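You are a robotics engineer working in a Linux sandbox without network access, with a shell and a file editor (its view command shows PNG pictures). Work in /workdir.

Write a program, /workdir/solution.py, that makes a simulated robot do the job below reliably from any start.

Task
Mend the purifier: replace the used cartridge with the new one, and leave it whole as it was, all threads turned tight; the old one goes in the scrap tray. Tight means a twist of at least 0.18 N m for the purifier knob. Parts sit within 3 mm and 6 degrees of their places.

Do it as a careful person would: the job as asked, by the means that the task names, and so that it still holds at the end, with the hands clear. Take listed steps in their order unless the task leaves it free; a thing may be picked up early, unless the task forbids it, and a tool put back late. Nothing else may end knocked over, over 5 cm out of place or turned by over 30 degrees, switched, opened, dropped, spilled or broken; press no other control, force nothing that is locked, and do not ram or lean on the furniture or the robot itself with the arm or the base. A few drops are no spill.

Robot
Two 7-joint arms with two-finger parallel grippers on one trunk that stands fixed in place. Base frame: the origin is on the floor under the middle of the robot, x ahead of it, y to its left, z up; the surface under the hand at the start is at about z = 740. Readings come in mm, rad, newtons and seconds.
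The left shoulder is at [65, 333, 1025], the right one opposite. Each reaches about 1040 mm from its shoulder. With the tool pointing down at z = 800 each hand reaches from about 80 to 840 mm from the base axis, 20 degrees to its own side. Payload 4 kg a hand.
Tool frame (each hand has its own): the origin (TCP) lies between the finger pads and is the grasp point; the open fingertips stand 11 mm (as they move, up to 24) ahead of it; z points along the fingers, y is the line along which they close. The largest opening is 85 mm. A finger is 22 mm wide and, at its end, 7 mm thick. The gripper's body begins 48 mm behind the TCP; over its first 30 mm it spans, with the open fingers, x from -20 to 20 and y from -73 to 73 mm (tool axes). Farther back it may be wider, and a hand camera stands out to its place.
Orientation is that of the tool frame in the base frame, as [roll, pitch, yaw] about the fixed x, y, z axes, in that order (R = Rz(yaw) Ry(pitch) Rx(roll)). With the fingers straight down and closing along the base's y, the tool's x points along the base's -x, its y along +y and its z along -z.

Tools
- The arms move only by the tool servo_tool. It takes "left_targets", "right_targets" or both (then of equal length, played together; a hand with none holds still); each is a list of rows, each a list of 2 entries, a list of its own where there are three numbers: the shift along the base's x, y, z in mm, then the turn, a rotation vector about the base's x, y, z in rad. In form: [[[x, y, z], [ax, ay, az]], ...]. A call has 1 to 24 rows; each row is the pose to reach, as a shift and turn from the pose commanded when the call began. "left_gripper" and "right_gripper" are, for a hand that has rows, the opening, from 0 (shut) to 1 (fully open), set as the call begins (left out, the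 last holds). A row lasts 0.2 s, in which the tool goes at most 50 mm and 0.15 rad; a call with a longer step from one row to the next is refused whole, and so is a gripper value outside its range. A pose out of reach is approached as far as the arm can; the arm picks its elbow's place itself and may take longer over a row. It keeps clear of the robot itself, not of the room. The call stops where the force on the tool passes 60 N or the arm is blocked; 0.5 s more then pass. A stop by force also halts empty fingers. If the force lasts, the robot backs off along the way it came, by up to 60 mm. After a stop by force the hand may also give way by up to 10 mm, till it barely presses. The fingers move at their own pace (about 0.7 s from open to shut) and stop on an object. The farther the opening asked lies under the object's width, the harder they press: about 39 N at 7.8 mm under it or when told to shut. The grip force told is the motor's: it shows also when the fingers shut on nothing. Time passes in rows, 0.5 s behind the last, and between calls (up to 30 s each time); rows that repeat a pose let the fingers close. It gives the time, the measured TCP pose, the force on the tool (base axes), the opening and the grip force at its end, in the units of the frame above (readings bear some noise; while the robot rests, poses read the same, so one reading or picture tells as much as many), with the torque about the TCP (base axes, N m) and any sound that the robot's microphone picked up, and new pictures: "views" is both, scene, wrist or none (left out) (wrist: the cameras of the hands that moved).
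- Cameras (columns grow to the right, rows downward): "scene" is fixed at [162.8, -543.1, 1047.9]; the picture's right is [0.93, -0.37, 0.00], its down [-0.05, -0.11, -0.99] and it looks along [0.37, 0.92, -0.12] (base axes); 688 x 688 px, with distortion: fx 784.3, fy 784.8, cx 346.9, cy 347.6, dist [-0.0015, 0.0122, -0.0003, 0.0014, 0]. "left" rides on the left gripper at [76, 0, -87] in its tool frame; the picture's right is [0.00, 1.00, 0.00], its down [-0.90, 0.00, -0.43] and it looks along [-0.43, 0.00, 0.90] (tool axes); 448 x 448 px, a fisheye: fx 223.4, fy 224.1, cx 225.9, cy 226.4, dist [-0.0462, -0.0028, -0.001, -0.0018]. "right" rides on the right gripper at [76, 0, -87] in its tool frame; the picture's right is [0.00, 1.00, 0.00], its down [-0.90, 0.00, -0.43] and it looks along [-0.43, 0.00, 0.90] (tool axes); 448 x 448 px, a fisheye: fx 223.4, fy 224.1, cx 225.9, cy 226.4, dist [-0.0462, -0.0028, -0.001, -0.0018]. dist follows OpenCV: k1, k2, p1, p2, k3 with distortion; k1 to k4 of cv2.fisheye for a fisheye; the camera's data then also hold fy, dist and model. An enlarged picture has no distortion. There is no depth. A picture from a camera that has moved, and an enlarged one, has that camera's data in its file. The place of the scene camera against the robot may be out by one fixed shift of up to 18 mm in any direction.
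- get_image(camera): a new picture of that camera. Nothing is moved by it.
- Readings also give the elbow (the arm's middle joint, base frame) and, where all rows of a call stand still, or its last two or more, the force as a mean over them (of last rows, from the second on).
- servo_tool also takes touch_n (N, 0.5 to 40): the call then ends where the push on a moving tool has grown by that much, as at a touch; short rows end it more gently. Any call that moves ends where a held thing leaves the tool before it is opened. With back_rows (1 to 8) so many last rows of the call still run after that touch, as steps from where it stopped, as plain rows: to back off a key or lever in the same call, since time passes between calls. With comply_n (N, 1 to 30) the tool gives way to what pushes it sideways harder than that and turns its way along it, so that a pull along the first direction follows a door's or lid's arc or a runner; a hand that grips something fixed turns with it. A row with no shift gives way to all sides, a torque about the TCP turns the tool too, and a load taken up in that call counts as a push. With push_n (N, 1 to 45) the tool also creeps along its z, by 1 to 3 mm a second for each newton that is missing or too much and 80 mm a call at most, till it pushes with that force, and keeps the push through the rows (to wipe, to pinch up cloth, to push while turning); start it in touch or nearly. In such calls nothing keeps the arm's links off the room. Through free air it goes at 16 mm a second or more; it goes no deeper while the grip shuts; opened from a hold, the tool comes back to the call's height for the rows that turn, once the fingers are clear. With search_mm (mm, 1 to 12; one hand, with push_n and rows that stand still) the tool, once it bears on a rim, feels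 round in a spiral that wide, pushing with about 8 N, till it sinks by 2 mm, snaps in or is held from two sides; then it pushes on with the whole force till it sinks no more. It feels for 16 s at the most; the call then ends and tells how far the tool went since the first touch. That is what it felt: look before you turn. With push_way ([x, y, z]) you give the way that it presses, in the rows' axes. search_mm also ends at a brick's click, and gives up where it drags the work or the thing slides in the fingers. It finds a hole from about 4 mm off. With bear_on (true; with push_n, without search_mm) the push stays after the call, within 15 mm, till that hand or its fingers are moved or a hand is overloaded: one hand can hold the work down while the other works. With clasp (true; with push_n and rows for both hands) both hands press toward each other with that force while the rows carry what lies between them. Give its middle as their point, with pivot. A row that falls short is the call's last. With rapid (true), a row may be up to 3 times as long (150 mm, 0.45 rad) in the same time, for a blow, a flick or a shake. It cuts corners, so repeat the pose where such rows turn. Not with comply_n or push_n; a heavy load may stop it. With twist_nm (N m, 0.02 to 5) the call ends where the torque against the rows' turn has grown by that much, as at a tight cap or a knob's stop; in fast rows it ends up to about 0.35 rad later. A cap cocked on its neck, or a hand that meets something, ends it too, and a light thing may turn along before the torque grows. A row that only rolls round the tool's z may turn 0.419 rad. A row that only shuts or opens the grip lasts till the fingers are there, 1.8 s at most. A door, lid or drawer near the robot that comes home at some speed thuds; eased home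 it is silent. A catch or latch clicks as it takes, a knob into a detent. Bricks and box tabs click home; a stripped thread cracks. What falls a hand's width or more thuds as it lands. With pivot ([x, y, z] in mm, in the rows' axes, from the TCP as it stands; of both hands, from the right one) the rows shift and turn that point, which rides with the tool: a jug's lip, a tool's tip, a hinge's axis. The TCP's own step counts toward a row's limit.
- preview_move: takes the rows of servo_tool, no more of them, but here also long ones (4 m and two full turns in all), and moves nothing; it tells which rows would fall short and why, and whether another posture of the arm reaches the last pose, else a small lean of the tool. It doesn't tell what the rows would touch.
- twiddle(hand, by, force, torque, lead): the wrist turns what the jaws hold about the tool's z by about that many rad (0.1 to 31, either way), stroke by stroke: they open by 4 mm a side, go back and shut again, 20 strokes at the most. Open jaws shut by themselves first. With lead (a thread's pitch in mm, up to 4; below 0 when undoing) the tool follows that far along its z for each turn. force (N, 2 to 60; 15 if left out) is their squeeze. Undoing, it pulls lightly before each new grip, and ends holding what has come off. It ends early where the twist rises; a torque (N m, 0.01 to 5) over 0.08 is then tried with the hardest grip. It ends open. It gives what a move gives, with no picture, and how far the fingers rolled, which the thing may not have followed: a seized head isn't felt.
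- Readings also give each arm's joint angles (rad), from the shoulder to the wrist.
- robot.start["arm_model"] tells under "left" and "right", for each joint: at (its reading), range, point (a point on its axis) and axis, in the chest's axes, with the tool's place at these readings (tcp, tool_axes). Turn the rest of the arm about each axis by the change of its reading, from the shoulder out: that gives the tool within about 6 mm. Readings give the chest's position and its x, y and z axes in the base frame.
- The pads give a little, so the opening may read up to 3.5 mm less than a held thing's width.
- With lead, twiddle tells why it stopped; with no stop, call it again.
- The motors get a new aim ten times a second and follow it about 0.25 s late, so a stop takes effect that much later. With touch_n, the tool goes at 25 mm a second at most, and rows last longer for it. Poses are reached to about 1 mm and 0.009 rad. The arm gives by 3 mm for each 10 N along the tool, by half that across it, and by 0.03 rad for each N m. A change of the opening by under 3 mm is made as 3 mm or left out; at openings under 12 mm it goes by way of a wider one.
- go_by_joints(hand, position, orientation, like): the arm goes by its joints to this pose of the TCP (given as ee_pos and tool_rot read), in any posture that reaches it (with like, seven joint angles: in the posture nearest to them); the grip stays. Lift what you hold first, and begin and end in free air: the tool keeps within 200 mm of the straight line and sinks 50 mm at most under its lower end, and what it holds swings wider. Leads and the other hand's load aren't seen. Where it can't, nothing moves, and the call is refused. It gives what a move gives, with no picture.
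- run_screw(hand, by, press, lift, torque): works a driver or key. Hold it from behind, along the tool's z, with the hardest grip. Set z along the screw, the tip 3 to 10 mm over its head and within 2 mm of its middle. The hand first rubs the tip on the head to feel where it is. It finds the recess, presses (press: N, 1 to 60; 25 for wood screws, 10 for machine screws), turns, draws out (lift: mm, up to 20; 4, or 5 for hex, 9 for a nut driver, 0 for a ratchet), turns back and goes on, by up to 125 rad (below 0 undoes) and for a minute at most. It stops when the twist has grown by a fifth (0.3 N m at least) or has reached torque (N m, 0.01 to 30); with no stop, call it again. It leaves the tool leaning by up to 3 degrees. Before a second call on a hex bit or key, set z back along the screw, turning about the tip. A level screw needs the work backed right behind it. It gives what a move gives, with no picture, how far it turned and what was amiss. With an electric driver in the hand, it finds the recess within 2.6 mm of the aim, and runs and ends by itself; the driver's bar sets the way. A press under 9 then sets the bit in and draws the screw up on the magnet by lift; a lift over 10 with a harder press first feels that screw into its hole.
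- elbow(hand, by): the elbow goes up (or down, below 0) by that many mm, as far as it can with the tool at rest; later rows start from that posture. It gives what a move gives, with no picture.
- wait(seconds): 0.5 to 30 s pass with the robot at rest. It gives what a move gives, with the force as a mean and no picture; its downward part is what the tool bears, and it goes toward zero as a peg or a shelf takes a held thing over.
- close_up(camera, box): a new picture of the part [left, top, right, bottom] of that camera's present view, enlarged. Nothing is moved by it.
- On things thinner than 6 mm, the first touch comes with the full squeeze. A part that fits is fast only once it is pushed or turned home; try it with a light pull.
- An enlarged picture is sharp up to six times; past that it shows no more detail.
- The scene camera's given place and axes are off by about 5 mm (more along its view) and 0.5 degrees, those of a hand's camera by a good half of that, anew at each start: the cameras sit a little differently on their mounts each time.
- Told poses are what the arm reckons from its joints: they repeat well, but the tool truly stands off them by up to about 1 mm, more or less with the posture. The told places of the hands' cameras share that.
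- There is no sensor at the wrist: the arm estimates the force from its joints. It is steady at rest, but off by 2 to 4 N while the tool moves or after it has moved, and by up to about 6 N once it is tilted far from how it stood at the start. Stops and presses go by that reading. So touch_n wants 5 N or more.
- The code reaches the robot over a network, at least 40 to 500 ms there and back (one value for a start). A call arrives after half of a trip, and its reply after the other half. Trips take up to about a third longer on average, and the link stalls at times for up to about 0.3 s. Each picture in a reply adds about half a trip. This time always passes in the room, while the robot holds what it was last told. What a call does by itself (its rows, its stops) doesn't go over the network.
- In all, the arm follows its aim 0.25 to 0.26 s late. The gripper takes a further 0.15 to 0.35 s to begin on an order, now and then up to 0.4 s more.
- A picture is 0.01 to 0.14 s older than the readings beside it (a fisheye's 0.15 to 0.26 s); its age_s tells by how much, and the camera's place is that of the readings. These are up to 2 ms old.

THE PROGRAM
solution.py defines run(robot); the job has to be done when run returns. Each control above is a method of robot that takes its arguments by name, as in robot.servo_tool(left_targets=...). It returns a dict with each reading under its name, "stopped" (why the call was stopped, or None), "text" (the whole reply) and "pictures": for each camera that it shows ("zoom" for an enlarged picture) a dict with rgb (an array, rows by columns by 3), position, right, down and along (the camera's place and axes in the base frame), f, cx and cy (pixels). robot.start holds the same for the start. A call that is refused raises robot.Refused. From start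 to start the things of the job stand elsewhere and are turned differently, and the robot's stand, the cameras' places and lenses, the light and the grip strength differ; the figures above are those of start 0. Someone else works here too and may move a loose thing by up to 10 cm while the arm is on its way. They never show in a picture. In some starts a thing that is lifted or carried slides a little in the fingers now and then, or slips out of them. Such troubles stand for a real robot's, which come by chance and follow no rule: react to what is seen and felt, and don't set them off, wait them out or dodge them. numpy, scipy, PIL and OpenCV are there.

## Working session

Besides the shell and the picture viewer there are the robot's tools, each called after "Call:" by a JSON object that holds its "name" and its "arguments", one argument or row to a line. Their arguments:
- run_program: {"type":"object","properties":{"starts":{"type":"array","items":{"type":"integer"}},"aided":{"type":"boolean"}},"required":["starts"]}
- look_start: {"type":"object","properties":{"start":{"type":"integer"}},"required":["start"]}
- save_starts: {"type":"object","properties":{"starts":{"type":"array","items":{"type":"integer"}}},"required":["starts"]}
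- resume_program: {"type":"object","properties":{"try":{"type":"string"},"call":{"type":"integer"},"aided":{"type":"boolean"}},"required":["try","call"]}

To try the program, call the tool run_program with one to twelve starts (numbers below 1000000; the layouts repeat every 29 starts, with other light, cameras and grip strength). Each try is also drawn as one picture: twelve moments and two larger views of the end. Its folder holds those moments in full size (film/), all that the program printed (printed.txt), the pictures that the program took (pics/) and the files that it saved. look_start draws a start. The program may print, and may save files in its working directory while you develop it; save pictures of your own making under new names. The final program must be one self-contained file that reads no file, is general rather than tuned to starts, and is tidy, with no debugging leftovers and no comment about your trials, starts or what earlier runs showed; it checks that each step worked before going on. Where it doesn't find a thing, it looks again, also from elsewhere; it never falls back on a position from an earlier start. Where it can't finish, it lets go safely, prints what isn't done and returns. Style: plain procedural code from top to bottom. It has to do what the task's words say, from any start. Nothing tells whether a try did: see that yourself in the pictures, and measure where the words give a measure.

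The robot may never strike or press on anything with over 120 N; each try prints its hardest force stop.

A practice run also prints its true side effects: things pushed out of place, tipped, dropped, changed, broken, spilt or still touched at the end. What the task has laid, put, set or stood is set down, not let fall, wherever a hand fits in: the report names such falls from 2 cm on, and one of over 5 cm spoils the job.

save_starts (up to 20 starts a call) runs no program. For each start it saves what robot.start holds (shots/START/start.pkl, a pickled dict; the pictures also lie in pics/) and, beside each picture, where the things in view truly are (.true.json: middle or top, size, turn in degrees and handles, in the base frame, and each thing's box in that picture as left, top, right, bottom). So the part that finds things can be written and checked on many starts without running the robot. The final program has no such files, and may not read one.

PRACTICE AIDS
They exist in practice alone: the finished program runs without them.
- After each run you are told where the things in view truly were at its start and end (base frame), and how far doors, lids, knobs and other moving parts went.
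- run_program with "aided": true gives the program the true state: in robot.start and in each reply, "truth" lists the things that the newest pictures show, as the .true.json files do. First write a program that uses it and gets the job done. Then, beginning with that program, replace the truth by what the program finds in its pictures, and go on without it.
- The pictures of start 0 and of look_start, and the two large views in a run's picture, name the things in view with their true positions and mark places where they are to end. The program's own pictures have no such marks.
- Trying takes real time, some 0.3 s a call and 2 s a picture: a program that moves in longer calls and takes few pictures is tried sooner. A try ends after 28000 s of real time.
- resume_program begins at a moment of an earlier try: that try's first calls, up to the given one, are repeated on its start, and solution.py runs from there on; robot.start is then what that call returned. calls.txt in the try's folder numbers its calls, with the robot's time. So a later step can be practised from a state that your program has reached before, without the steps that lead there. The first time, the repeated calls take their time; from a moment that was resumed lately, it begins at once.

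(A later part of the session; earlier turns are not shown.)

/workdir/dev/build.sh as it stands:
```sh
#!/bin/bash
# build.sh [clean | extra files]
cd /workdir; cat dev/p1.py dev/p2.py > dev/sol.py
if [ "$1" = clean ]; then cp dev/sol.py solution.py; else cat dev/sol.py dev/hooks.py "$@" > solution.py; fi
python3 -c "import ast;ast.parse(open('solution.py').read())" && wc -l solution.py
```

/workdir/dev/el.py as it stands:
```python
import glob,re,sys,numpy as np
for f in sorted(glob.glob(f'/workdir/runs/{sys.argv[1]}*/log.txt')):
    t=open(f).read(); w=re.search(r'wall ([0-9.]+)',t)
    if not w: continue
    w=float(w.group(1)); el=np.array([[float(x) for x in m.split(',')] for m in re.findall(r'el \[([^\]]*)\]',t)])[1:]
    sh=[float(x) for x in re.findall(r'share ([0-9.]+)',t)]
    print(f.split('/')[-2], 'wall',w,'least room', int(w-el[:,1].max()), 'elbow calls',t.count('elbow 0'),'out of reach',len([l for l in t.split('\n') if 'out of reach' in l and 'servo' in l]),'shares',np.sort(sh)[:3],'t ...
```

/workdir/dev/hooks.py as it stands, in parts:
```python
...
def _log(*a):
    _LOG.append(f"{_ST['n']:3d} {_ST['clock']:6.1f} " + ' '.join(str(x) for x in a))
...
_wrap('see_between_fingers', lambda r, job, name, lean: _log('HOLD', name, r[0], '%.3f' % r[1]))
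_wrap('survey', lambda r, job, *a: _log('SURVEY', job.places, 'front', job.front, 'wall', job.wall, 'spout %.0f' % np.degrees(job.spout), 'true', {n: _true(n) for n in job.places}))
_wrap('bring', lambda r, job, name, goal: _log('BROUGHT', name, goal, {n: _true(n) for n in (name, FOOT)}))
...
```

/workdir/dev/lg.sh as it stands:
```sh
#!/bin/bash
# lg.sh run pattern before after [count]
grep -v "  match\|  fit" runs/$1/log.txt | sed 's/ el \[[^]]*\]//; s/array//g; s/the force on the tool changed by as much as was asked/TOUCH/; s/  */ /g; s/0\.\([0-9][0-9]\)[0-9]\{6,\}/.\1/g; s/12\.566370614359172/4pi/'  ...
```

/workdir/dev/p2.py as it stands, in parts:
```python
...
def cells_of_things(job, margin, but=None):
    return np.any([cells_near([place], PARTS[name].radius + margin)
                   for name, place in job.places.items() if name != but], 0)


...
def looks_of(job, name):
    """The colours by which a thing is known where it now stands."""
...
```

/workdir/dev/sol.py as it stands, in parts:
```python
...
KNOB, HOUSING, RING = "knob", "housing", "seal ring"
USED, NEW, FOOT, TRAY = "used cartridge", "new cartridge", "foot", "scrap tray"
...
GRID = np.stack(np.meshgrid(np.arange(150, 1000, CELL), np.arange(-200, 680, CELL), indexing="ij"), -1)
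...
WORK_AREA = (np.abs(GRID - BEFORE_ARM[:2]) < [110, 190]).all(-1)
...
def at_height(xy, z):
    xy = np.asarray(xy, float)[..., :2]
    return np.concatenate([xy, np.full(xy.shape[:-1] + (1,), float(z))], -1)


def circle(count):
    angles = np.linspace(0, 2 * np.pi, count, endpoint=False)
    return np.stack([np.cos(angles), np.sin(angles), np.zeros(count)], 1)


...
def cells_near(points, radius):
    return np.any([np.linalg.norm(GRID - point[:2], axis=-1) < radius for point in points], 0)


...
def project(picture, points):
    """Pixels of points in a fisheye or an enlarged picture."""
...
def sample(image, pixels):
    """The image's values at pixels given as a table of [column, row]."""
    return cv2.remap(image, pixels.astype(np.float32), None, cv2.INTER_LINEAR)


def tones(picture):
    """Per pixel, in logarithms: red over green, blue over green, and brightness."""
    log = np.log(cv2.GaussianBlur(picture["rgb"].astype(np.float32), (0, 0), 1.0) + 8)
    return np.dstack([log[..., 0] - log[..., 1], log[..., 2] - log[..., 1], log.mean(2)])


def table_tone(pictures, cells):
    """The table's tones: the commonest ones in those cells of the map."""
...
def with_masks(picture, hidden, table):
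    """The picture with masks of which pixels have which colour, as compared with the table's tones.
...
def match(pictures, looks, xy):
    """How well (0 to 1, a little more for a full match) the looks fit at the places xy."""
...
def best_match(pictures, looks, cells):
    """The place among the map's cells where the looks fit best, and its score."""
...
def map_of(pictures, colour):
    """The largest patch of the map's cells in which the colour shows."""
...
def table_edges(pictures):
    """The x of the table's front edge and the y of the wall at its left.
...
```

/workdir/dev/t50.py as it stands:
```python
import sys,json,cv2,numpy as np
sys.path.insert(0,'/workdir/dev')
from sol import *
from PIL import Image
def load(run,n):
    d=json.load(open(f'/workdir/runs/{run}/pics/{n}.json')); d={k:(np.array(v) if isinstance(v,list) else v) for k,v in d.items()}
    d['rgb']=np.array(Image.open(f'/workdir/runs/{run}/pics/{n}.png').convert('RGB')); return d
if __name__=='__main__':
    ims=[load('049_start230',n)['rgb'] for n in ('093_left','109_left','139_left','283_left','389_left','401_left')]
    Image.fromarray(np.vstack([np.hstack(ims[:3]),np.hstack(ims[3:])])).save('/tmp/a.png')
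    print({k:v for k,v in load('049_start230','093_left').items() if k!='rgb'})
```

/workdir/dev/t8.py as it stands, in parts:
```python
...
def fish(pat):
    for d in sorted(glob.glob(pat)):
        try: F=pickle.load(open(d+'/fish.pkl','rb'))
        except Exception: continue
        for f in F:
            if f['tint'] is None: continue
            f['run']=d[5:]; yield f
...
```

Call:
{"name": "run_program", "arguments": {
  "starts": [230,1009,210,1010,1049,1003,1038,211,219,1078],
  "aided": true
}}

```text
start 230: the program ran to its end; ended at 19 s after 11 calls; force stops 0; side effects: none; picture: runs/057_start230/film.png
truly, at the start (base frame, mm): purifier foot middle [652.0, 185.0, 808.0], turned -124.0 degrees; new cartridge middle [805.0, 353.0, 780.0], turned -108.0 degrees; purifier housing middle [644.0, 201.0, 813.0], turned -124.0 degrees; purifier knob middle [644.0, 201.0, 876.0], turned -124.0 degrees; scrap tray top [686.0, 413.0, 744.0], turned -77.0 degrees; water pump middle [547.0, -145.0, 766.0], turned -90.0 degrees; water basin middle [597.0, -15.0, 760.0], turned -90.0 degrees
truly, at the end (base frame, mm): purifier foot middle [652.0, 185.0, 808.0], turned -124.0 degrees; new cartridge middle [805.0, 353.0, 780.0], turned -108.0 degrees; purifier housing middle [644.0, 201.0, 813.0], turned -124.0 degrees; purifier knob middle [644.0, 201.0, 876.0], turned -124.0 degrees; scrap tray top [686.0, 413.0, 744.0], turned -77.0 degrees; water basin middle [597.0, -15.0, 760.0], turned -90.0 degrees; water pump middle [547.0, -145.0, 766.0], turned -90.0 degrees; battery cover middle [642.0, -145.0, 755.0], turned -90.0 degrees
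Traceback (most recent call last):
  File "solution.py", line 1296, in run
    try: _run(_Robot(robot))
         ~~~~^^^^^^^^^^^^^^^
  File "solution.py", line 1227, in run
    persist(job, find_things)
    ~~~~~~~^^^^^^^^^^^^^^^^^^
  File "solution.py", line 1183, in persist
    return step(job, *arguments)
  File "solution.py", line 1265, in w
    try: r = g(*a, **k)
             ~^^^^^^^^^
  File "solution.py", line 995, in find_things
    survey(job, job.places, near=350.0)
    ~~~~~~^^^^^^^^^^^^^^^^^^^^^^^^^^^^^
  File "solution.py", line 1268, in w
    show(r, *a, **k); return r
    ~~~~^^^^^^^^^^^^
TypeError: <lambda>() got an unexpected keyword argument 'near'

no arm contact

start 1009: the program ran to its end; ended at 19 s after 11 calls; force stops 0; side effects: none; picture: runs/057_start1009/film.png
truly, at the start (base frame, mm): purifier foot middle [380.0, 131.0, 808.0], turned -141.0 degrees; new cartridge middle [530.0, 332.0, 780.0], turned -96.0 degrees; purifier housing middle [377.0, 149.0, 813.0], turned -141.0 degrees; purifier knob middle [377.0, 149.0, 876.0], turned -141.0 degrees; scrap tray top [516.0, 445.0, 744.0], turned -79.0 degrees; water basin middle [397.0, -65.0, 760.0], turned -90.0 degrees; battery middle [507.0, -160.0, 765.0], turned -90.0 degrees; water pump middle [347.0, -195.0, 766.0], turned -90.0 degrees; battery cover middle [442.0, -195.0, 755.0], turned -90.0 degrees; noodle strainer middle [569.0, -65.0, 761.0], turned -90.0 degrees; battery middle [507.0, -230.0, 765.0], turned -90.0 degrees; scrap tray middle [516.0, 445.0, 755.0], turned -79.0 degrees; dipping cup middle [582.0, -168.0, 762.0], turned -90.0 degrees; pump spout middle [578.0, -237.0, 753.0], turned 80.0 degrees
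truly, at the end (base frame, mm): purifier foot middle [380.0, 131.0, 808.0], turned -141.0 degrees; new cartridge middle [530.0, 332.0, 780.0], turned -96.0 degrees; purifier housing middle [377.0, 149.0, 813.0], turned -141.0 degrees; purifier knob middle [377.0, 149.0, 876.0], turned -141.0 degrees; scrap tray top [516.0, 445.0, 744.0], turned -79.0 degrees; water basin middle [397.0, -65.0, 760.0], turned -90.0 degrees; leaflet middle [731.0, 248.0, 873.0], turned -88.0 degrees; battery cover middle [442.0, -195.0, 755.0], turned -90.0 degrees; water pump middle [347.0, -195.0, 766.0], turned -90.0 degrees; noodle strainer middle [569.0, -65.0, 761.0], turned -90.0 degrees; battery middle [507.0, -230.0, 765.0], turned -90.0 degrees; battery middle [507.0, -160.0, 765.0], turned -90.0 degrees; pump spout middle [578.0, -237.0, 753.0], turned 80.0 degrees; dipping cup middle [582.0, -168.0, 762.0], turned -90.0 degrees; scrap tray middle [516.0, 445.0, 755.0], turned -79.0 degrees
Traceback (most recent call last):
  File "solution.py", line 1296, in run
    try: _run(_Robot(robot))
         ~~~~^^^^^^^^^^^^^^^
  File "solution.py", line 1227, in run
    persist(job, find_things)
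    ~~~~~~~^^^^^^^^^^^^^^^^^^
  File "solution.py", line 1183, in persist
    return step(job, *arguments)
  File "solution.py", line 1265, in w
    try: r = g(*a, **k)
             ~^^^^^^^^^
  File "solution.py", line 995, in find_things
    survey(job, job.places, near=350.0)
    ~~~~~~^^^^^^^^^^^^^^^^^^^^^^^^^^^^^
  File "solution.py", line 1268, in w
    show(r, *a, **k); return r
    ~~~~^^^^^^^^^^^^
TypeError: <lambda>() got an unexpected keyword argument 'near'

no arm contact

start 210: the program ran to its end; ended at 21 s after 11 calls; force stops 0; side effects: none; picture: runs/057_start210/film.png
truly, at the start (base frame, mm): purifier foot middle [572.0, 161.0, 808.0], turned -45.0 degrees; new cartridge middle [718.0, 382.0, 780.0], turned -95.0 degrees; purifier housing middle [555.0, 156.0, 813.0], turned -45.0 degrees; purifier knob middle [555.0, 156.0, 876.0], turned -45.0 degrees; scrap tray top [694.0, 488.0, 744.0], turned 148.0 degrees; water pump middle [497.0, -145.0, 766.0], turned -90.0 degrees; water basin middle [547.0, -15.0, 760.0], turned -90.0 degrees; scrap tray middle [694.0, 488.0, 755.0], turned 148.0 degrees; battery cover middle [592.0, -145.0, 755.0], turned -90.0 degrees
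truly, at the end (base frame, mm): purifier foot middle [572.0, 161.0, 808.0], turned -45.0 degrees; new cartridge middle [718.0, 382.0, 780.0], turned -95.0 degrees; purifier housing middle [555.0, 156.0, 813.0], turned -45.0 degrees; purifier knob middle [555.0, 156.0, 876.0], turned -45.0 degrees; scrap tray top [694.0, 488.0, 744.0], turned 148.0 degrees; water basin middle [547.0, -15.0, 760.0], turned -90.0 degrees; water pump middle [497.0, -145.0, 766.0], turned -90.0 degrees; noodle strainer middle [719.0, -15.0, 761.0], turned -90.0 degrees; battery cover middle [592.0, -145.0, 755.0], turned -90.0 degrees; battery middle [657.0, -110.0, 765.0], turned -90.0 degrees
Traceback (most recent call last):
  File "solution.py", line 1296, in run
    try: _run(_Robot(robot))
         ~~~~^^^^^^^^^^^^^^^
  File "solution.py", line 1227, in run
    persist(job, find_things)
    ~~~~~~~^^^^^^^^^^^^^^^^^^
  File "solution.py", line 1183, in persist
    return step(job, *arguments)
  File "solution.py", line 1265, in w
    try: r = g(*a, **k)
             ~^^^^^^^^^
  File "solution.py", line 995, in find_things
    survey(job, job.places, near=350.0)
    ~~~~~~^^^^^^^^^^^^^^^^^^^^^^^^^^^^^
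  File "solution.py", line 1268, in w
    show(r, *a, **k); return r
    ~~~~^^^^^^^^^^^^
TypeError: <lambda>() got an unexpected keyword argument 'near'

no arm contact

start 1010: the program ran to its end; ended at 20 s after 11 calls; force stops 0; side effects: none; picture: runs/057_start1010/film.png
truly, at the start (base frame, mm): purifier foot middle [388.0, 60.0, 808.0], turned -114.0 degrees; new cartridge middle [496.0, 249.0, 780.0], turned -101.0 degrees; purifier housing middle [377.0, 74.0, 813.0], turned -114.0 degrees; purifier knob middle [377.0, 74.0, 876.0], turned -114.0 degrees; scrap tray top [472.0, 392.0, 744.0], turned -177.0 degrees; water basin middle [397.0, -115.0, 760.0], turned -90.0 degrees; noodle strainer middle [569.0, -115.0, 761.0], turned -90.0 degrees; battery middle [507.0, -210.0, 765.0], turned -90.0 degrees; scrap tray middle [472.0, 392.0, 755.0], turned -177.0 degrees; water pump middle [347.0, -245.0, 766.0], turned -90.0 degrees; battery cover middle [442.0, -245.0, 755.0], turned -90.0 degrees; dipping cup middle [582.0, -218.0, 762.0], turned -90.0 degrees; battery middle [507.0, -280.0, 765.0], turned -90.0 degrees; pump spout middle [578.0, -287.0, 753.0], turned 80.0 degrees
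truly, at the end (base frame, mm): purifier foot middle [388.0, 60.0, 808.0], turned -114.0 degrees; new cartridge middle [496.0, 249.0, 780.0], turned -101.0 degrees; purifier housing middle [377.0, 74.0, 813.0], turned -114.0 degrees; purifier knob middle [377.0, 74.0, 876.0], turned -114.0 degrees; scrap tray top [472.0, 392.0, 744.0], turned -177.0 degrees; battery cover middle [442.0, -245.0, 755.0], turned -90.0 degrees; water pump middle [347.0, -245.0, 766.0], turned -90.0 degrees; leaflet middle [747.0, 200.0, 873.0], turned -95.0 degrees; battery middle [507.0, -280.0, 765.0], turned -90.0 degrees; battery middle [507.0, -210.0, 765.0], turned -90.0 degrees; water basin middle [397.0, -115.0, 760.0], turned -90.0 degrees; scrap tray middle [472.0, 392.0, 755.0], turned -177.0 degrees; noodle strainer middle [569.0, -115.0, 761.0], turned -90.0 degrees; pump spout middle [578.0, -287.0, 753.0], turned 80.0 degrees; dipping cup middle [582.0, -218.0, 762.0], turned -90.0 degrees
Traceback (most recent call last):
  File "solution.py", line 1296, in run
    try: _run(_Robot(robot))
         ~~~~^^^^^^^^^^^^^^^
  File "solution.py", line 1227, in run
    persist(job, find_things)
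    ~~~~~~~^^^^^^^^^^^^^^^^^^
  File "solution.py", line 1183, in persist
    return step(job, *arguments)
  File "solution.py", line 1265, in w
    try: r = g(*a, **k)
             ~^^^^^^^^^
  File "solution.py", line 995, in find_things
    survey(job, job.places, near=350.0)
    ~~~~~~^^^^^^^^^^^^^^^^^^^^^^^^^^^^^
  File "solution.py", line 1268, in w
    show(r, *a, **k); return r
    ~~~~^^^^^^^^^^^^
TypeError: <lambda>() got an unexpected keyword argument 'near'

no arm contact

start 1049: the program ran to its end; ended at 18 s after 11 calls; force stops 0; side effects: none; picture: runs/057_start1049/film.png
truly, at the start (base frame, mm): purifier foot middle [507.0, 62.0, 808.0], turned -115.0 degrees; new cartridge middle [627.0, 209.0, 780.0], turned -83.0 degrees; purifier housing middle [496.0, 76.0, 813.0], turned -115.0 degrees; purifier knob middle [496.0, 76.0, 876.0], turned -115.0 degrees; scrap tray top [457.0, 274.0, 744.0], turned -51.0 degrees; water basin middle [547.0, -115.0, 760.0], turned -90.0 degrees; water pump middle [497.0, -245.0, 766.0], turned -90.0 degrees; battery cover middle [592.0, -245.0, 755.0], turned -90.0 degrees; battery middle [657.0, -210.0, 765.0], turned -90.0 degrees; scrap tray middle [457.0, 274.0, 755.0], turned -51.0 degrees; battery middle [657.0, -280.0, 765.0], turned -90.0 degrees; noodle strainer middle [719.0, -115.0, 761.0], turned -90.0 degrees; dipping cup middle [732.0, -218.0, 762.0], turned -90.0 degrees
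truly, at the end (base frame, mm): purifier foot middle [507.0, 62.0, 808.0], turned -115.0 degrees; new cartridge middle [627.0, 209.0, 780.0], turned -83.0 degrees; purifier housing middle [496.0, 76.0, 813.0], turned -115.0 degrees; purifier knob middle [496.0, 76.0, 876.0], turned -115.0 degrees; scrap tray top [457.0, 274.0, 744.0], turned -51.0 degrees; scrap tray middle [457.0, 274.0, 755.0], turned -51.0 degrees; water pump middle [497.0, -245.0, 766.0], turned -90.0 degrees; water basin middle [547.0, -115.0, 760.0], turned -90.0 degrees; battery cover middle [592.0, -245.0, 755.0], turned -90.0 degrees; leaflet middle [803.0, 255.0, 873.0], turned -89.0 degrees
Traceback (most recent call last):
  File "solution.py", line 1296, in run
    try: _run(_Robot(robot))
         ~~~~^^^^^^^^^^^^^^^
  File "solution.py", line 1227, in run
    persist(job, find_things)
    ~~~~~~~^^^^^^^^^^^^^^^^^^
  File "solution.py", line 1183, in persist
    return step(job, *arguments)
  File "solution.py", line 1265, in w
    try: r = g(*a, **k)
             ~^^^^^^^^^
  File "solution.py", line 995, in find_things
    survey(job, job.places, near=350.0)
    ~~~~~~^^^^^^^^^^^^^^^^^^^^^^^^^^^^^
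  File "solution.py", line 1268, in w
    show(r, *a, **k); return r
    ~~~~^^^^^^^^^^^^
TypeError: <lambda>() got an unexpected keyword argument 'near'

no arm contact

start 1003: the program ran to its end; ended at 21 s after 11 calls; force stops 0; side effects: none; picture: runs/057_start1003/film.png
truly, at the start (base frame, mm): purifier foot middle [508.0, 91.0, 808.0], turned -136.0 degrees; new cartridge middle [750.0, 226.0, 780.0], turned -110.0 degrees; purifier housing middle [503.0, 107.0, 813.0], turned -136.0 degrees; purifier knob middle [503.0, 107.0, 876.0], turned -136.0 degrees; scrap tray top [703.0, 382.0, 744.0], turned 86.0 degrees; water basin middle [547.0, -115.0, 760.0], turned -90.0 degrees; water pump middle [497.0, -245.0, 766.0], turned -90.0 degrees; scrap tray middle [703.0, 382.0, 755.0], turned 86.0 degrees; battery cover middle [592.0, -245.0, 755.0], turned -90.0 degrees
truly, at the end (base frame, mm): purifier foot middle [508.0, 91.0, 808.0], turned -136.0 degrees; new cartridge middle [750.0, 226.0, 780.0], turned -110.0 degrees; purifier housing middle [503.0, 107.0, 813.0], turned -136.0 degrees; purifier knob middle [503.0, 107.0, 876.0], turned -136.0 degrees; scrap tray top [703.0, 382.0, 744.0], turned 86.0 degrees; water pump middle [497.0, -245.0, 766.0], turned -90.0 degrees; water basin middle [547.0, -115.0, 760.0], turned -90.0 degrees; battery cover middle [592.0, -245.0, 755.0], turned -90.0 degrees
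Traceback (most recent call last):
  File "solution.py", line 1296, in run
    try: _run(_Robot(robot))
         ~~~~^^^^^^^^^^^^^^^
  File "solution.py", line 1227, in run
    persist(job, find_things)
    ~~~~~~~^^^^^^^^^^^^^^^^^^
  File "solution.py", line 1183, in persist
    return step(job, *arguments)
  File "solution.py", line 1265, in w
    try: r = g(*a, **k)
             ~^^^^^^^^^
  File "solution.py", line 995, in find_things
    survey(job, job.places, near=350.0)
    ~~~~~~^^^^^^^^^^^^^^^^^^^^^^^^^^^^^
  File "solution.py", line 1268, in w
    show(r, *a, **k); return r
    ~~~~^^^^^^^^^^^^
TypeError: <lambda>() got an unexpected keyword argument 'near'

no arm contact

start 1038: the program ran to its end; ended at 22 s after 11 calls; force stops 0; side effects: none; picture: runs/057_start1038/film.png
truly, at the start (base frame, mm): purifier foot middle [380.0, 131.0, 808.0], turned -141.0 degrees; new cartridge middle [530.0, 332.0, 780.0], turned -96.0 degrees; purifier housing middle [377.0, 149.0, 813.0], turned -141.0 degrees; purifier knob middle [377.0, 149.0, 876.0], turned -141.0 degrees; scrap tray top [516.0, 445.0, 744.0], turned -79.0 degrees; scrap tray middle [516.0, 445.0, 755.0], turned -79.0 degrees; water basin middle [397.0, -65.0, 760.0], turned -90.0 degrees; noodle strainer middle [569.0, -65.0, 761.0], turned -90.0 degrees; battery middle [507.0, -160.0, 765.0], turned -90.0 degrees; water pump middle [347.0, -195.0, 766.0], turned -90.0 degrees; battery cover middle [442.0, -195.0, 755.0], turned -90.0 degrees; battery middle [507.0, -230.0, 765.0], turned -90.0 degrees; dipping cup middle [582.0, -168.0, 762.0], turned -90.0 degrees
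truly, at the end (base frame, mm): purifier foot middle [380.0, 131.0, 808.0], turned -141.0 degrees; new cartridge middle [530.0, 332.0, 780.0], turned -96.0 degrees; purifier housing middle [377.0, 149.0, 813.0], turned -141.0 degrees; purifier knob middle [377.0, 149.0, 876.0], turned -141.0 degrees; scrap tray top [516.0, 445.0, 744.0], turned -79.0 degrees; water basin middle [397.0, -65.0, 760.0], turned -90.0 degrees; leaflet middle [731.0, 248.0, 873.0], turned -88.0 degrees; battery cover middle [442.0, -195.0, 755.0], turned -90.0 degrees; noodle strainer middle [569.0, -65.0, 761.0], turned -90.0 degrees; water pump middle [347.0, -195.0, 766.0], turned -90.0 degrees; battery middle [507.0, -230.0, 765.0], turned -90.0 degrees; battery middle [507.0, -160.0, 765.0], turned -90.0 degrees; pump spout middle [578.0, -237.0, 753.0], turned 80.0 degrees; dipping cup middle [582.0, -168.0, 762.0], turned -90.0 degrees; scrap tray middle [516.0, 445.0, 755.0], turned -79.0 degrees
Traceback (most recent call last):
  File "solution.py", line 1296, in run
    try: _run(_Robot(robot))
         ~~~~^^^^^^^^^^^^^^^
  File "solution.py", line 1227, in run
    persist(job, find_things)
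    ~~~~~~~^^^^^^^^^^^^^^^^^^
  File "solution.py", line 1183, in persist
    return step(job, *arguments)
  File "solution.py", line 1265, in w
    try: r = g(*a, **k)
             ~^^^^^^^^^
  File "solution.py", line 995, in find_things
    survey(job, job.places, near=350.0)
    ~~~~~~^^^^^^^^^^^^^^^^^^^^^^^^^^^^^
  File "solution.py", line 1268, in w
    show(r, *a, **k); return r
    ~~~~^^^^^^^^^^^^
TypeError: <lambda>() got an unexpected keyword argument 'near'

no arm contact

start 211: the program ran to its end; ended at 20 s after 11 calls; force stops 0; side effects: none; picture: runs/057_start211/film.png
truly, at the start (base frame, mm): purifier foot middle [626.0, 101.0, 808.0], turned -123.0 degrees; new cartridge middle [699.0, 241.0, 780.0], turned -119.0 degrees; purifier housing middle [618.0, 116.0, 813.0], turned -123.0 degrees; purifier knob middle [618.0, 116.0, 876.0], turned -123.0 degrees; scrap tray top [573.0, 346.0, 744.0], turned 143.0 degrees; scrap tray middle [573.0, 346.0, 755.0], turned 143.0 degrees; water basin middle [597.0, -115.0, 760.0], turned -90.0 degrees; water pump middle [547.0, -245.0, 766.0], turned -90.0 degrees; battery cover middle [642.0, -245.0, 755.0], turned -90.0 degrees
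truly, at the end (base frame, mm): purifier foot middle [626.0, 101.0, 808.0], turned -123.0 degrees; new cartridge middle [699.0, 241.0, 780.0], turned -119.0 degrees; purifier housing middle [618.0, 116.0, 813.0], turned -123.0 degrees; purifier knob middle [618.0, 116.0, 876.0], turned -123.0 degrees; scrap tray top [573.0, 346.0, 744.0], turned 143.0 degrees; scrap tray middle [573.0, 346.0, 755.0], turned 143.0 degrees; water pump middle [547.0, -245.0, 766.0], turned -90.0 degrees; water basin middle [597.0, -115.0, 760.0], turned -90.0 degrees; battery cover middle [642.0, -245.0, 755.0], turned -90.0 degrees
Traceback (most recent call last):
  File "solution.py", line 1296, in run
    try: _run(_Robot(robot))
         ~~~~^^^^^^^^^^^^^^^
  File "solution.py", line 1227, in run
    persist(job, find_things)
    ~~~~~~~^^^^^^^^^^^^^^^^^^
  File "solution.py", line 1183, in persist
    return step(job, *arguments)
  File "solution.py", line 1265, in w
    try: r = g(*a, **k)
             ~^^^^^^^^^
  File "solution.py", line 995, in find_things
    survey(job, job.places, near=350.0)
    ~~~~~~^^^^^^^^^^^^^^^^^^^^^^^^^^^^^
  File "solution.py", line 1268, in w
    show(r, *a, **k); return r
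    ~~~~^^^^^^^^^^^^
TypeError: <lambda>() got an unexpected keyword argument 'near'

no arm contact

start 219: the program ran to its end; ended at 22 s after 11 calls; force stops 0; side effects: none; picture: runs/057_start219/film.png
truly, at the start (base frame, mm): purifier foot middle [577.0, 61.0, 808.0], turned -101.0 degrees; new cartridge middle [718.0, 325.0, 780.0], turned -87.0 degrees; purifier housing middle [564.0, 72.0, 813.0], turned -101.0 degrees; purifier knob middle [564.0, 72.0, 876.0], turned -101.0 degrees; scrap tray top [518.0, 348.0, 744.0], turned -68.0 degrees; scrap tray middle [518.0, 348.0, 755.0], turned -68.0 degrees; water basin middle [547.0, -115.0, 760.0], turned -90.0 degrees; water pump middle [497.0, -245.0, 766.0], turned -90.0 degrees; battery cover middle [592.0, -245.0, 755.0], turned -90.0 degrees; battery middle [657.0, -210.0, 765.0], turned -90.0 degrees
truly, at the end (base frame, mm): purifier foot middle [577.0, 61.0, 808.0], turned -101.0 degrees; new cartridge middle [718.0, 325.0, 780.0], turned -87.0 degrees; purifier housing middle [564.0, 72.0, 813.0], turned -101.0 degrees; purifier knob middle [564.0, 72.0, 876.0], turned -101.0 degrees; scrap tray top [518.0, 348.0, 744.0], turned -68.0 degrees; water pump middle [497.0, -245.0, 766.0], turned -90.0 degrees; scrap tray middle [518.0, 348.0, 755.0], turned -68.0 degrees; water basin middle [547.0, -115.0, 760.0], turned -90.0 degrees; battery cover middle [592.0, -245.0, 755.0], turned -90.0 degrees
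Traceback (most recent call last):
  File "solution.py", line 1296, in run
    try: _run(_Robot(robot))
         ~~~~^^^^^^^^^^^^^^^
  File "solution.py", line 1227, in run
    persist(job, find_things)
    ~~~~~~~^^^^^^^^^^^^^^^^^^
  File "solution.py", line 1183, in persist
    return step(job, *arguments)
  File "solution.py", line 1265, in w
    try: r = g(*a, **k)
             ~^^^^^^^^^
  File "solution.py", line 995, in find_things
    survey(job, job.places, near=350.0)
    ~~~~~~^^^^^^^^^^^^^^^^^^^^^^^^^^^^^
  File "solution.py", line 1268, in w
    show(r, *a, **k); return r
    ~~~~^^^^^^^^^^^^
TypeError: <lambda>() got an unexpected keyword argument 'near'

no arm contact

start 1078: the program ran to its end; ended at 21 s after 11 calls; force stops 0; side effects: none; picture: runs/057_start1078/film.png
truly, at the start (base frame, mm): purifier foot middle [507.0, 63.0, 808.0], turned -115.0 degrees; new cartridge middle [627.0, 210.0, 780.0], turned -83.0 degrees; purifier housing middle [496.0, 76.0, 813.0], turned -115.0 degrees; purifier knob middle [496.0, 76.0, 876.0], turned -115.0 degrees; scrap tray top [457.0, 274.0, 744.0], turned -51.0 degrees; water basin middle [547.0, -115.0, 760.0], turned -90.0 degrees; water pump middle [497.0, -245.0, 766.0], turned -90.0 degrees; scrap tray middle [457.0, 274.0, 755.0], turned -51.0 degrees; battery cover middle [592.0, -245.0, 755.0], turned -90.0 degrees; battery middle [657.0, -210.0, 765.0], turned -90.0 degrees; noodle strainer middle [719.0, -115.0, 761.0], turned -90.0 degrees
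truly, at the end (base frame, mm): purifier foot middle [507.0, 63.0, 808.0], turned -115.0 degrees; new cartridge middle [627.0, 210.0, 780.0], turned -83.0 degrees; purifier housing middle [496.0, 76.0, 813.0], turned -115.0 degrees; purifier knob middle [496.0, 76.0, 876.0], turned -115.0 degrees; scrap tray top [457.0, 274.0, 744.0], turned -51.0 degrees; scrap tray middle [457.0, 274.0, 755.0], turned -51.0 degrees; water pump middle [497.0, -245.0, 766.0], turned -90.0 degrees; water basin middle [547.0, -115.0, 760.0], turned -90.0 degrees; battery cover middle [592.0, -245.0, 755.0], turned -90.0 degrees; leaflet middle [803.0, 255.0, 873.0], turned -89.0 degrees
Traceback (most recent call last):
  File "solution.py", line 1296, in run
    try: _run(_Robot(robot))
         ~~~~^^^^^^^^^^^^^^^
  File "solution.py", line 1227, in run
    persist(job, find_things)
    ~~~~~~~^^^^^^^^^^^^^^^^^^
  File "solution.py", line 1183, in persist
    return step(job, *arguments)
  File "solution.py", line 1265, in w
    try: r = g(*a, **k)
             ~^^^^^^^^^
  File "solution.py", line 995, in find_things
    survey(job, job.places, near=350.0)
    ~~~~~~^^^^^^^^^^^^^^^^^^^^^^^^^^^^^
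  File "solution.py", line 1268, in w
    show(r, *a, **k); return r
    ~~~~^^^^^^^^^^^^
TypeError: <lambda>() got an unexpected keyword argument 'near'

no arm contact
```

```bash
cd /workdir; python3 dev/el.py 057
```

```text
(no output)
```

```bash
cd /workdir; sed -i "s/_wrap('survey', lambda r, job, \*a:/_wrap('survey', lambda r, job, *a, **k:/" dev/hooks.py; dev/build.sh; grep -c "lambda r, job, \*a, \*\*k: _log('SURVEY'" solution.py
```

```text
1311 solution.py
1
```

Call:
{"name": "run_program", "arguments": {
  "starts": [230,1009],
  "aided": true
}}

```text
start 230: the program ran to its end; ended at 1463 s after 681 calls; force stops 0; side effects: none; picture: runs/058_start230/film.png
truly, at the start (base frame, mm): purifier foot middle [652.0, 185.0, 808.0], turned -124.0 degrees; new cartridge middle [805.0, 353.0, 780.0], turned -108.0 degrees; purifier housing middle [644.0, 201.0, 813.0], turned -124.0 degrees; purifier knob middle [644.0, 201.0, 876.0], turned -124.0 degrees; scrap tray top [686.0, 413.0, 744.0], turned -77.0 degrees; water pump middle [547.0, -145.0, 766.0], turned -90.0 degrees; water basin middle [597.0, -15.0, 760.0], turned -90.0 degrees
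truly, at the end (base frame, mm): purifier foot middle [653.0, 185.0, 808.0], turned -124.0 degrees; purifier housing middle [645.0, 201.0, 813.0], turned -119.0 degrees; purifier knob middle [644.0, 201.0, 876.0], turned -16.0 degrees; used cartridge middle [686.0, 415.0, 784.0], turned -104.0 degrees; scrap tray top [686.0, 413.0, 744.0], turned -77.0 degrees; scrap tray middle [686.0, 413.0, 755.0], turned -77.0 degrees; leaflet middle [957.0, 316.0, 873.0], turned -89.0 degrees; water pump middle [547.0, -145.0, 766.0], turned -90.0 degrees
Setback: the used cartridge doesn't show where it was
Setback: the seal ring slipped out of the fingers
Setback: the seal ring slipped out of the fingers
Setback: the knob slipped out of the fingers
Setback: the knob doesn't show anywhere within reach
Setback: the knob doesn't show anywhere within reach
Setback: the knob doesn't show anywhere within reach
Done: the new cartridge is in, the knob is tight and the used cartridge is in the tray.
no arm contact

start 1009: the program ran to its end; ended at 785 s after 261 calls; force stops 0; side effects: none; picture: runs/058_start1009/film.png
truly, at the start (base frame, mm): purifier foot middle [380.0, 131.0, 808.0], turned -141.0 degrees; new cartridge middle [530.0, 332.0, 780.0], turned -96.0 degrees; purifier housing middle [377.0, 149.0, 813.0], turned -141.0 degrees; purifier knob middle [377.0, 149.0, 876.0], turned -141.0 degrees; scrap tray top [516.0, 445.0, 744.0], turned -79.0 degrees; water basin middle [397.0, -65.0, 760.0], turned -90.0 degrees; battery middle [507.0, -160.0, 765.0], turned -90.0 degrees; water pump middle [347.0, -195.0, 766.0], turned -90.0 degrees; battery cover middle [442.0, -195.0, 755.0], turned -90.0 degrees; noodle strainer middle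 [569.0, -65.0, 761.0], turned -90.0 degrees; battery middle [507.0, -230.0, 765.0], turned -90.0 degrees; scrap tray middle [516.0, 445.0, 755.0], turned -79.0 degrees; dipping cup middle [582.0, -168.0, 762.0], turned -90.0 degrees; pump spout middle [578.0, -237.0, 753.0], turned 80.0 degrees
truly, at the end (base frame, mm): purifier foot middle [381.0, 132.0, 808.0], turned -141.0 degrees; purifier housing middle [377.0, 148.0, 813.0], turned -135.0 degrees; purifier knob middle [377.0, 149.0, 876.0], turned 82.0 degrees; used cartridge middle [517.0, 445.0, 784.0], turned -90.0 degrees; scrap tray top [516.0, 445.0, 744.0], turned -79.0 degrees; scrap tray middle [516.0, 445.0, 755.0], turned -79.0 degrees; leaflet middle [731.0, 248.0, 873.0], turned -88.0 degrees; battery cover middle [442.0, -195.0, 755.0], turned -90.0 degrees; water pump middle [347.0, -195.0, 766.0], turned -90.0 degrees; battery middle [507.0, -230.0, 765.0], turned -90.0 degrees; battery middle [507.0, -160.0, 765.0], turned -90.0 degrees; pump spout middle [578.0, -237.0, 753.0], turned 80.0 degrees; dipping cup middle [582.0, -168.0, 762.0], turned -90.0 degrees; water basin middle [397.0, -65.0, 760.0], turned -90.0 degrees
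Done: the new cartridge is in, the knob is tight and the used cartridge is in the tray.
no arm contact
```

```bash
cd /workdir; python3 dev/el.py 058
```

```text
058_start1009 wall 544.0 least room 129 elbow calls 3 out of reach 0 shares [0.73 0.73 0.75] tight ['-119.0', '-137.0']
058_start230 wall 601.0 least room 99 elbow calls 13 out of reach 0 shares [0.28 0.29 0.29] tight ['125.0', '108.0']
```

```bash
cd /workdir; grep -n "raised\|LYING\|SHIFTED\|BROUGHT" runs/058_start230/log.txt | cut -c1-230 | grep -v "go raised\|bring raised" | head -60; echo; dev/lg.sh 058_start230 "locate raised Setback the used" 8 0 2>/dev/null | cut -c1-200 | head -30
```

```text
66: 58  306.3 BROUGHT knob None {'knob': (array([501., 185., 764.]), 0, -74.0), 'foot': (array([652., 185., 875.]), 0, -124.0)}
95: 80  338.8 BROUGHT housing None {'housing': (array([543., 304., 842.]), 0, -109.0), 'foot': (array([652., 185., 875.]), 0, -124.0)}
124:102  370.8 BROUGHT seal ring None {'seal ring': (array([469., 398., 756.]), 0, -114.0), 'foot': (array([652., 185., 875.]), 0, -124.0)}
128:104  373.5 locate raised Setback the used cartridge doesn't show where it was
177:141  421.5 BROUGHT used cartridge scrap tray {'used cartridge': (array([686., 415., 824.]), 0, -104.0), 'foot': (array([652., 185., 875.]), 0, -124.0)}
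211:166  459.5 BROUGHT new cartridge foot {'new cartridge': (array([644., 201., 842.]), 0, -155.0), 'foot': (array([652., 185., 875.]), 0, -124.0)}
275:216  523.9 locate raised Setback the seal ring doesn't show where it was
279:218  527.6 locate raised Setback the seal ring doesn't show where it was
280:218  527.6 LYING seal ring [545.36 508.09 759.  ] -42 0.99 {'name': 'seal ring', 'centre': [545.0, 518.0, 759.0], 'size': [38.0, 38.0, 16.0], 'yaw': -128.0, 'tilt': 90, 'foot_top_z': [735.0, 783.0]}
283:220  531.9 LYING seal ring [545.76 518.82 759.  ] -36 1.05 {'name': 'seal ring', 'centre': [545.0, 518.0, 759.0], 'size': [38.0, 38.0, 16.0], 'yaw': -128.0, 'tilt': 90, 'foot_top_z': [735.0, 783.0]}
303:237  576.6 SHIFTED seal ring [545.76 518.82 767.    -0.64  -0.5 ] [468.   454.   767.     0.29  -0.5 ]
322:255  593.3 locate raised Setback the seal ring doesn't show where it was
326:257  596.4 locate raised Setback the seal ring doesn't show where it was
327:257  596.4 LYING seal ring [472.23 448.09 759.  ] 11 0.99 {'name': 'seal ring', 'centre': [468.0, 455.0, 758.0], 'size': [38.0, 38.0, 16.0], 'yaw': -74.0, 'tilt': 90, 'foot_top_z': [735.0, 782.0]}
330:259  600.0 LYING seal ring [468.84 455.65 759.  ] 14 1.05 {'name': 'seal ring', 'centre': [468.0, 455.0, 758.0], 'size': [38.0, 38.0, 16.0], 'yaw': -74.0, 'tilt': 90, 'foot_top_z': [735.0, 782.0]}
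350:276  640.0 SHIFTED seal ring [468.84 455.65 767.     0.25   0.  ] [543.   487.   767.     0.11   0.  ]
363:287  651.7 locate raised Setback the seal ring doesn't show where it was
364:287  651.7 LYING seal ring [543.38 489.48 759.  ] 8 1.00 {'name': 'seal ring', 'centre': [543.0, 488.0, 758.0], 'size': [38.0, 38.0, 16.0], 'yaw': -84.0, 'tilt': 90, 'foot_top_z': [735.0, 782.0]}
367:289  655.0 LYING seal ring [543.74 488.48 759.  ] 4 1.05 {'name': 'seal ring', 'centre': [543.0, 488.0, 758.0], 'size': [38.0, 38.0, 16.0], 'yaw': -84.0, 'tilt': 90, 'foot_top_z': [735.0, 782.0]}
387:306  694.5 SHIFTED seal ring [543.74 488.48 767.     0.08   0.  ] [522. 427. 767.   0.   0.]
400:317  707.0 locate raised Setback the seal ring doesn't show where it was
401:317  707.0 LYING seal ring [522.22 430.56 759.  ] 1 1.00 {'name': 'seal ring', 'centre': [522.0, 431.0, 759.0], 'size': [38.0, 38.0, 16.0], 'yaw': -89.0, 'tilt': 90, 'foot_top_z': [738.0, 780.0]}
404:319  710.2 LYING seal ring [522.78 431.58 759.  ] -1 1.05 {'name': 'seal ring', 'centre': [522.0, 431.0, 759.0], 'size': [38.0, 38.0, 16.0], 'yaw': -89.0, 'tilt': 90, 'foot_top_z': [738.0, 780.0]}
428:340  757.8 SHIFTED seal ring [516.78 431.7  767.    -0.02   0.48] [471.    94.   766.     1.07  -0.39]
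475:377  806.6 BROUGHT seal ring foot {'seal ring': (array([645., 201., 858.]), 180, 99.0), 'foot': (array([652., 185., 875.]), 0, -124.0)}
508:401  839.3 BROUGHT housing foot {'housing': (array([645., 201., 864.]), 0, -119.0), 'foot': (array([652., 185., 875.]), 0, -124.0)}
540:425  872.7 locate raised Setback the knob doesn't show where it was
544:427  875.4 locate raised Setback the knob doesn't show where it was
545:427  875.4 LYING knob [544.47 226.83 758.5 ] 9 0.44 {'name': 'purifier knob', 'centre': [542.0, 223.0, 752.0], 'size': [37.0, 37.0, 24.0], 'yaw': -9.0, 'tilt': 180, 'foot_top_z': [740.0, 764.0]}
546:427  875.4 LYING knob [531.76 -85.69 758.5 ] 74 0.68 {'name': 'purifier knob', 'centre': [542.0, 223.0, 752.0], 'size': [37.0, 37.0, 24.0], 'yaw': -9.0, 'tilt': 180, 'foot_top_z': [740.0, 764.0]}
549:429  881.3 LYING knob [ 528.79 -118.74  758.5 ] 15 0.58 {'name': 'purifier knob', 'centre': [542.0, 223.0, 752.0], 'size': [37.0, 37.0, 24.0], 'yaw': -9.0, 'tilt': 180, 'foot_top_z': [740.0, 764.0]}
550:429  881.3 LYING knob [706.47 -99.52 758.5 ] 14 0.95 {'name': 'purifier knob', 'centre': [542.0, 223.0, 752.0], 'size': [37.0, 37.0, 24.0], 'yaw': -9.0, 'tilt': 180, 'foot_top_z': [740.0, 764.0]}
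553:431  887.3 LYING knob [ 706.8  -111.54  758.5 ] -45 0.37 {'name': 'purifier knob', 'centre': [542.0, 223.0, 752.0], 'size': [37.0, 37.0, 24.0], 'yaw': -9.0, 'tilt': 180, 'foot_top_z': [740.0, 764.0]}
554:431  887.3 LYING knob [ 706.12 -173.01  758.5 ] 15 0.92 {'name': 'purifier knob', 'centre': [542.0, 223.0, 752.0], 'size': [37.0, 37.0, 24.0], 'yaw': -9.0, 'tilt': 180, 'foot_top_z': [740.0, 764.0]}
555:431  887.3 choose_stance raised Setback the knob is out of reach
556:431  887.3 see_lying raised Setback the knob doesn't show anywhere within reach
570:443  904.3 locate raised Setback the knob doesn't show where it was
574:445  907.4 locate raised Setback the knob doesn't show where it was
575:445  907.4 LYING knob [546.56 224.82 758.5 ] -89 0.71 {'name': 'purifier knob', 'centre': [542.0, 223.0, 752.0], 'size': [37.0, 37.0, 24.0], 'yaw': -9.0, 'tilt': 180, 'foot_top_z': [740.0, 764.0]}
578:447  910.4 LYING knob [543.22 222.12 758.5 ] -80 0.26 {'name': 'purifier knob', 'centre': [542.0, 223.0, 752.0], 'size': [37.0, 37.0, 24.0], 'yaw': -9.0, 'tilt': 180, 'foot_top_z': [740.0, 764.0]}
579:447  910.4 LYING knob [544.69 -85.45 758.5 ] -62 0.63 {'name': 'purifier knob', 'centre': [542.0, 223.0, 752.0], 'size': [37.0, 37.0, 24.0], 'yaw': -9.0, 'tilt': 180, 'foot_top_z': [740.0, 764.0]}
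582:449  914.6 LYING knob [ 532.44 -118.11  758.5 ] -1 0.56 {'name': 'purifier knob', 'centre': [542.0, 223.0, 752.0], 'size': [37.0, 37.0, 24.0], 'yaw': -9.0, 'tilt': 180, 'foot_top_z': [740.0, 764.0]}
583:449  914.6 LYING knob [911.2  484.12 758.5 ] -45 0.94 {'name': 'purifier knob', 'centre': [542.0, 223.0, 752.0], 'size': [37.0, 37.0, 24.0], 'yaw': -9.0, 'tilt': 180, 'foot_top_z': [740.0, 764.0]}
584:449  914.6 choose_stance raised Setback the knob is out of reach
585:449  914.6 LYING knob [ 708.08 -172.57  758.5 ] 11 0.94 {'name': 'purifier knob', 'centre': [542.0, 223.0, 752.0], 'size': [37.0, 37.0, 24.0], 'yaw': -9.0, 'tilt': 180, 'foot_top_z': [740.0, 764.0]}
586:449  914.6 choose_stance raised Setback the knob is out of reach
587:449  914.6 see_lying raised Setback the knob doesn't show anywhere within reach
620:480  976.2 SHIFTED knob [541.44 223.32 767.     0.46   0.  ] [555.   316.   767.    -0.23   0.  ]
633:491  988.9 locate raised Setback the knob doesn't show where it was
637:493  992.2 locate raised Setback the knob doesn't show where it was
638:493  992.2 LYING knob [558.02 318.55 758.5 ] 63 0.47 {'name': 'purifier knob', 'centre': [556.0, 316.0, 752.0], 'size': [37.0, 37.0, 24.0], 'yaw': -48.0, 'tilt': 180, 'foot_top_z': [740.0, 764.0]}
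639:493  992.2 LYING knob [916.15 187.76 758.5 ] 15 0.59 {'name': 'purifier knob', 'centre': [556.0, 316.0, 752.0], 'size': [37.0, 37.0, 24.0], 'yaw': -48.0, 'tilt': 180, 'foot_top_z': [740.0, 764.0]}
640:493  992.2 choose_stance raised Setback the knob is out of reach
641:493  992.2 LYING knob [ 705.28 -171.68  758.5 ] 15 0.97 {'name': 'purifier knob', 'centre': [556.0, 316.0, 752.0], 'size': [37.0, 37.0, 24.0], 'yaw': -48.0, 'tilt': 180, 'foot_top_z': [740.0, 764.0]}
642:493  992.2 choose_stance raised Setback the knob is out of reach
643:493  992.2 LYING knob [706.54 -99.67 758.5 ] 11 0.95 {'name': 'purifier knob', 'centre': [556.0, 316.0, 752.0], 'size': [37.0, 37.0, 24.0], 'yaw': -48.0, 'tilt': 180, 'foot_top_z': [740.0, 764.0]}
646:495 1003.2 LYING knob [ 705.06 -108.87  758.5 ] -63 0.27 {'name': 'purifier knob', 'centre': [556.0, 316.0, 752.0], 'size': [37.0, 37.0, 24.0], 'yaw': -48.0, 'tilt': 180, 'foot_top_z': [740.0, 764.0]}
647:495 1003.2 see_lying raised Setback the knob doesn't show anywhere within reach
680:526 1060.5 SHIFTED knob [554.83 315.78 767.    -0.14   0.  ] [531.  475.  767.    0.7   0. ]
727:571 1136.7 SHIFTED knob [523.63 474.46 767.     0.16   0.78] [513.   265.   766.5    1.25  -0.63]

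 98 367.1 servo 1 {'left_gripper': .68} [468.3, 397.5, 765.2] [3.138, -0.011, -0.047] F [0.4, -0.1, 0.2] Tz -0.01 w 58.3 0.0 j [-0.164, 0.677, 0.009, 1.977, -0.024, 0.476, 0.241] 
 99 369.4 servo 9 [468.3, 397.5, 924.9] [-3.136, -0.011, -0.039] F [1.2, 0.0, -0.7] Tz -0.06 w 58.3 0.0 j [-0.145, 0.374, 0.028, 1.815, -0.009, 0.942, 0.213] 
 99 369.4 STANCE seal ring [468. 397. 756.] [0.06 0. ]
100 370.8 servo 3 [392.0, 392.9, 924.6] [3.14, 0.0, 0.051] F [-0.5, 0.0, 0.5] Tz 0.01 w 58.3 0.1 j [-0.155, 0.229, 0.045, 2.033, -0.016, 0.88, 0.159] 
102 370.8 LOCATE seal ring [468.65 397.8 756. ] true (([469., 398., 756.]), 0, -114.0)
102 370.8 BROUGHT seal ring None {'seal ring': (([469., 398., 756.]), 0, -114.0), 'foot': (([652., 185., 875.]), 0, -124.0)}
102 370.8 STANCE used cartridge [643.69 200.66 842. ] [-0.22 0. ]
103 373.5 servo 8 [570.0, 216.8, 925.1] [-3.14, 0.003, -0.22] F [1.7, -0.6, 0.7] Tz 0.1 w 58.3 0.0 j [0.178, 0.609, -0.065, 1.408, 0.044, 1.127, -0.031] 
104 373.5 locate raised Setback the used cartridge doesn't show where it was
```

```bash
cd /workdir; cat > dev/t57.py <<'E'
import pickle,sys
from t50 import *
np.set_printoptions(precision=2,suppress=True)
F=pickle.load(open('/workdir/runs/058_start230/fish.pkl','rb'))
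S=[f['shot'] for f in F[:4]]; tone=table_tone([p for p,_ in S],WORK_AREA); P=[with_masks(*s,tone) for s in S]
front,wall=table_edges(P); free=map_of(P,'table')&(GRID[...,0]>=front)&(GRID[...,1]<=wall)
def show(p):
    m=p['masks']; o=np.zeros(m['seen'].shape+(3,),np.uint8)
    for k,c in dict(table=(0,140,0),white=(255,255,255),dark=(70,70,70),blue=(0,0,255),tan=(220,180,0),red=(255,0,0)).items(): o[m[k]>0]=c
    o[(m['table']>0)&(m['white']>0)]=(150,255,150)
    return o
A=[];B=[]
for n,name,xy in ((104,FOOT,(644,201)),(425,KNOB,(542,223)),(443,KNOB,(542,223)),(491,KNOB,(556,316))):
    f=[f for f in F if f['n']==n][0]; job=SimpleNamespace(places=f['places'],built=f['built'],free=free)
    p,o=f['shot']; point=job.places[name]
    bare = job.free & ~cells_of_things(job, 10); distance = np.linalg.norm(GRID - point[:2], axis=-1)
    near = bare & (distance <= np.sort(distance[bare])[:2000].max())
    t=table_tone([p],near); q=with_masks(p,o,t); c=project(p,at_height(xy,point[2])).astype(int)
    crop=lambda a: cv2.resize(a[max(c[1]-75,0):max(c[1]-75,0)+150,c[0]-75:c[0]+75],(330,330),interpolation=0)
    A.append(crop(p['rgb'])); B.append(crop(show(q)))
    print(n,name,point,t,[(l[0],'%.2f'%match([q],[l],np.array([xy]))[0]) for l in looks_of(job,name)], best_match([q],looks_of(job,name),cells_near([point],40)))
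    for r,z in ((17,842),(30,762),(52,762)) if name==FOOT else ((7,764),(14,764),(26,764)):
        print('    ',r,np.percentile(sample(tones(p)-t,project(p,(np.array([*xy,z])+r*circle(16))[None]))[0],[10,50,90],axis=0).T.astype(float).round(2).tolist())
Image.fromarray(np.vstack([np.hstack(A),np.hstack(B)])).save('/tmp/a.png')
E
cd dev; python3 t57.py
```

```text
104 foot [643.69 200.66 762.  ] [-0.   -0.12  5.53] [('not table', '1.05'), ('not table', '0.98'), ('white', '1.00'), ('table', '1.05'), ('tan', '0.15'), ('tan', '0.15'), ('not tan', '1.05')] (array([651.15, 197.96]), np.float64(0.3485579369735754))
     17 [[-0.0, 0.0, 0.08], [-0.36, -0.29, -0.27], [-0.23, -0.09, -0.09]]
     30 [[0.0, 0.02, 0.1], [-0.31, -0.26, -0.21], [-0.36, -0.11, -0.07]]
     52 [[-0.0, 0.0, 0.01], [0.02, 0.12, 0.13], [-0.01, 0.04, 0.04]]Traceback (most recent call last):
  File "/workdir/dev/t57.py", line 20, in <module>
    A.append(crop(p['rgb'])); B.append(crop(show(q)))
             ~~~~^^^^^^^^^^
  File "/workdir/dev/t57.py", line 19, in <lambda>
    crop=lambda a: cv2.resize(a[max(c[1]-75,0):max(c[1]-75,0)+150,c[0]-75:c[0]+75],(330,330),interpolation=0)
                   ~~~~~~~~~~^^^^^^^^^^^^^^^^^^^^^^^^^^^^^^^^^^^^^^^^^^^^^^^^^^^^^^^^^^^^^^^^^^^^^^^^^^^^^^^^
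cv2.error: OpenCV(4.12.0) /io/opencv/modules/imgproc/src/resize.cpp:4208: error: (-215:Assertion failed) !ssize.empty() in function 'resize'
```

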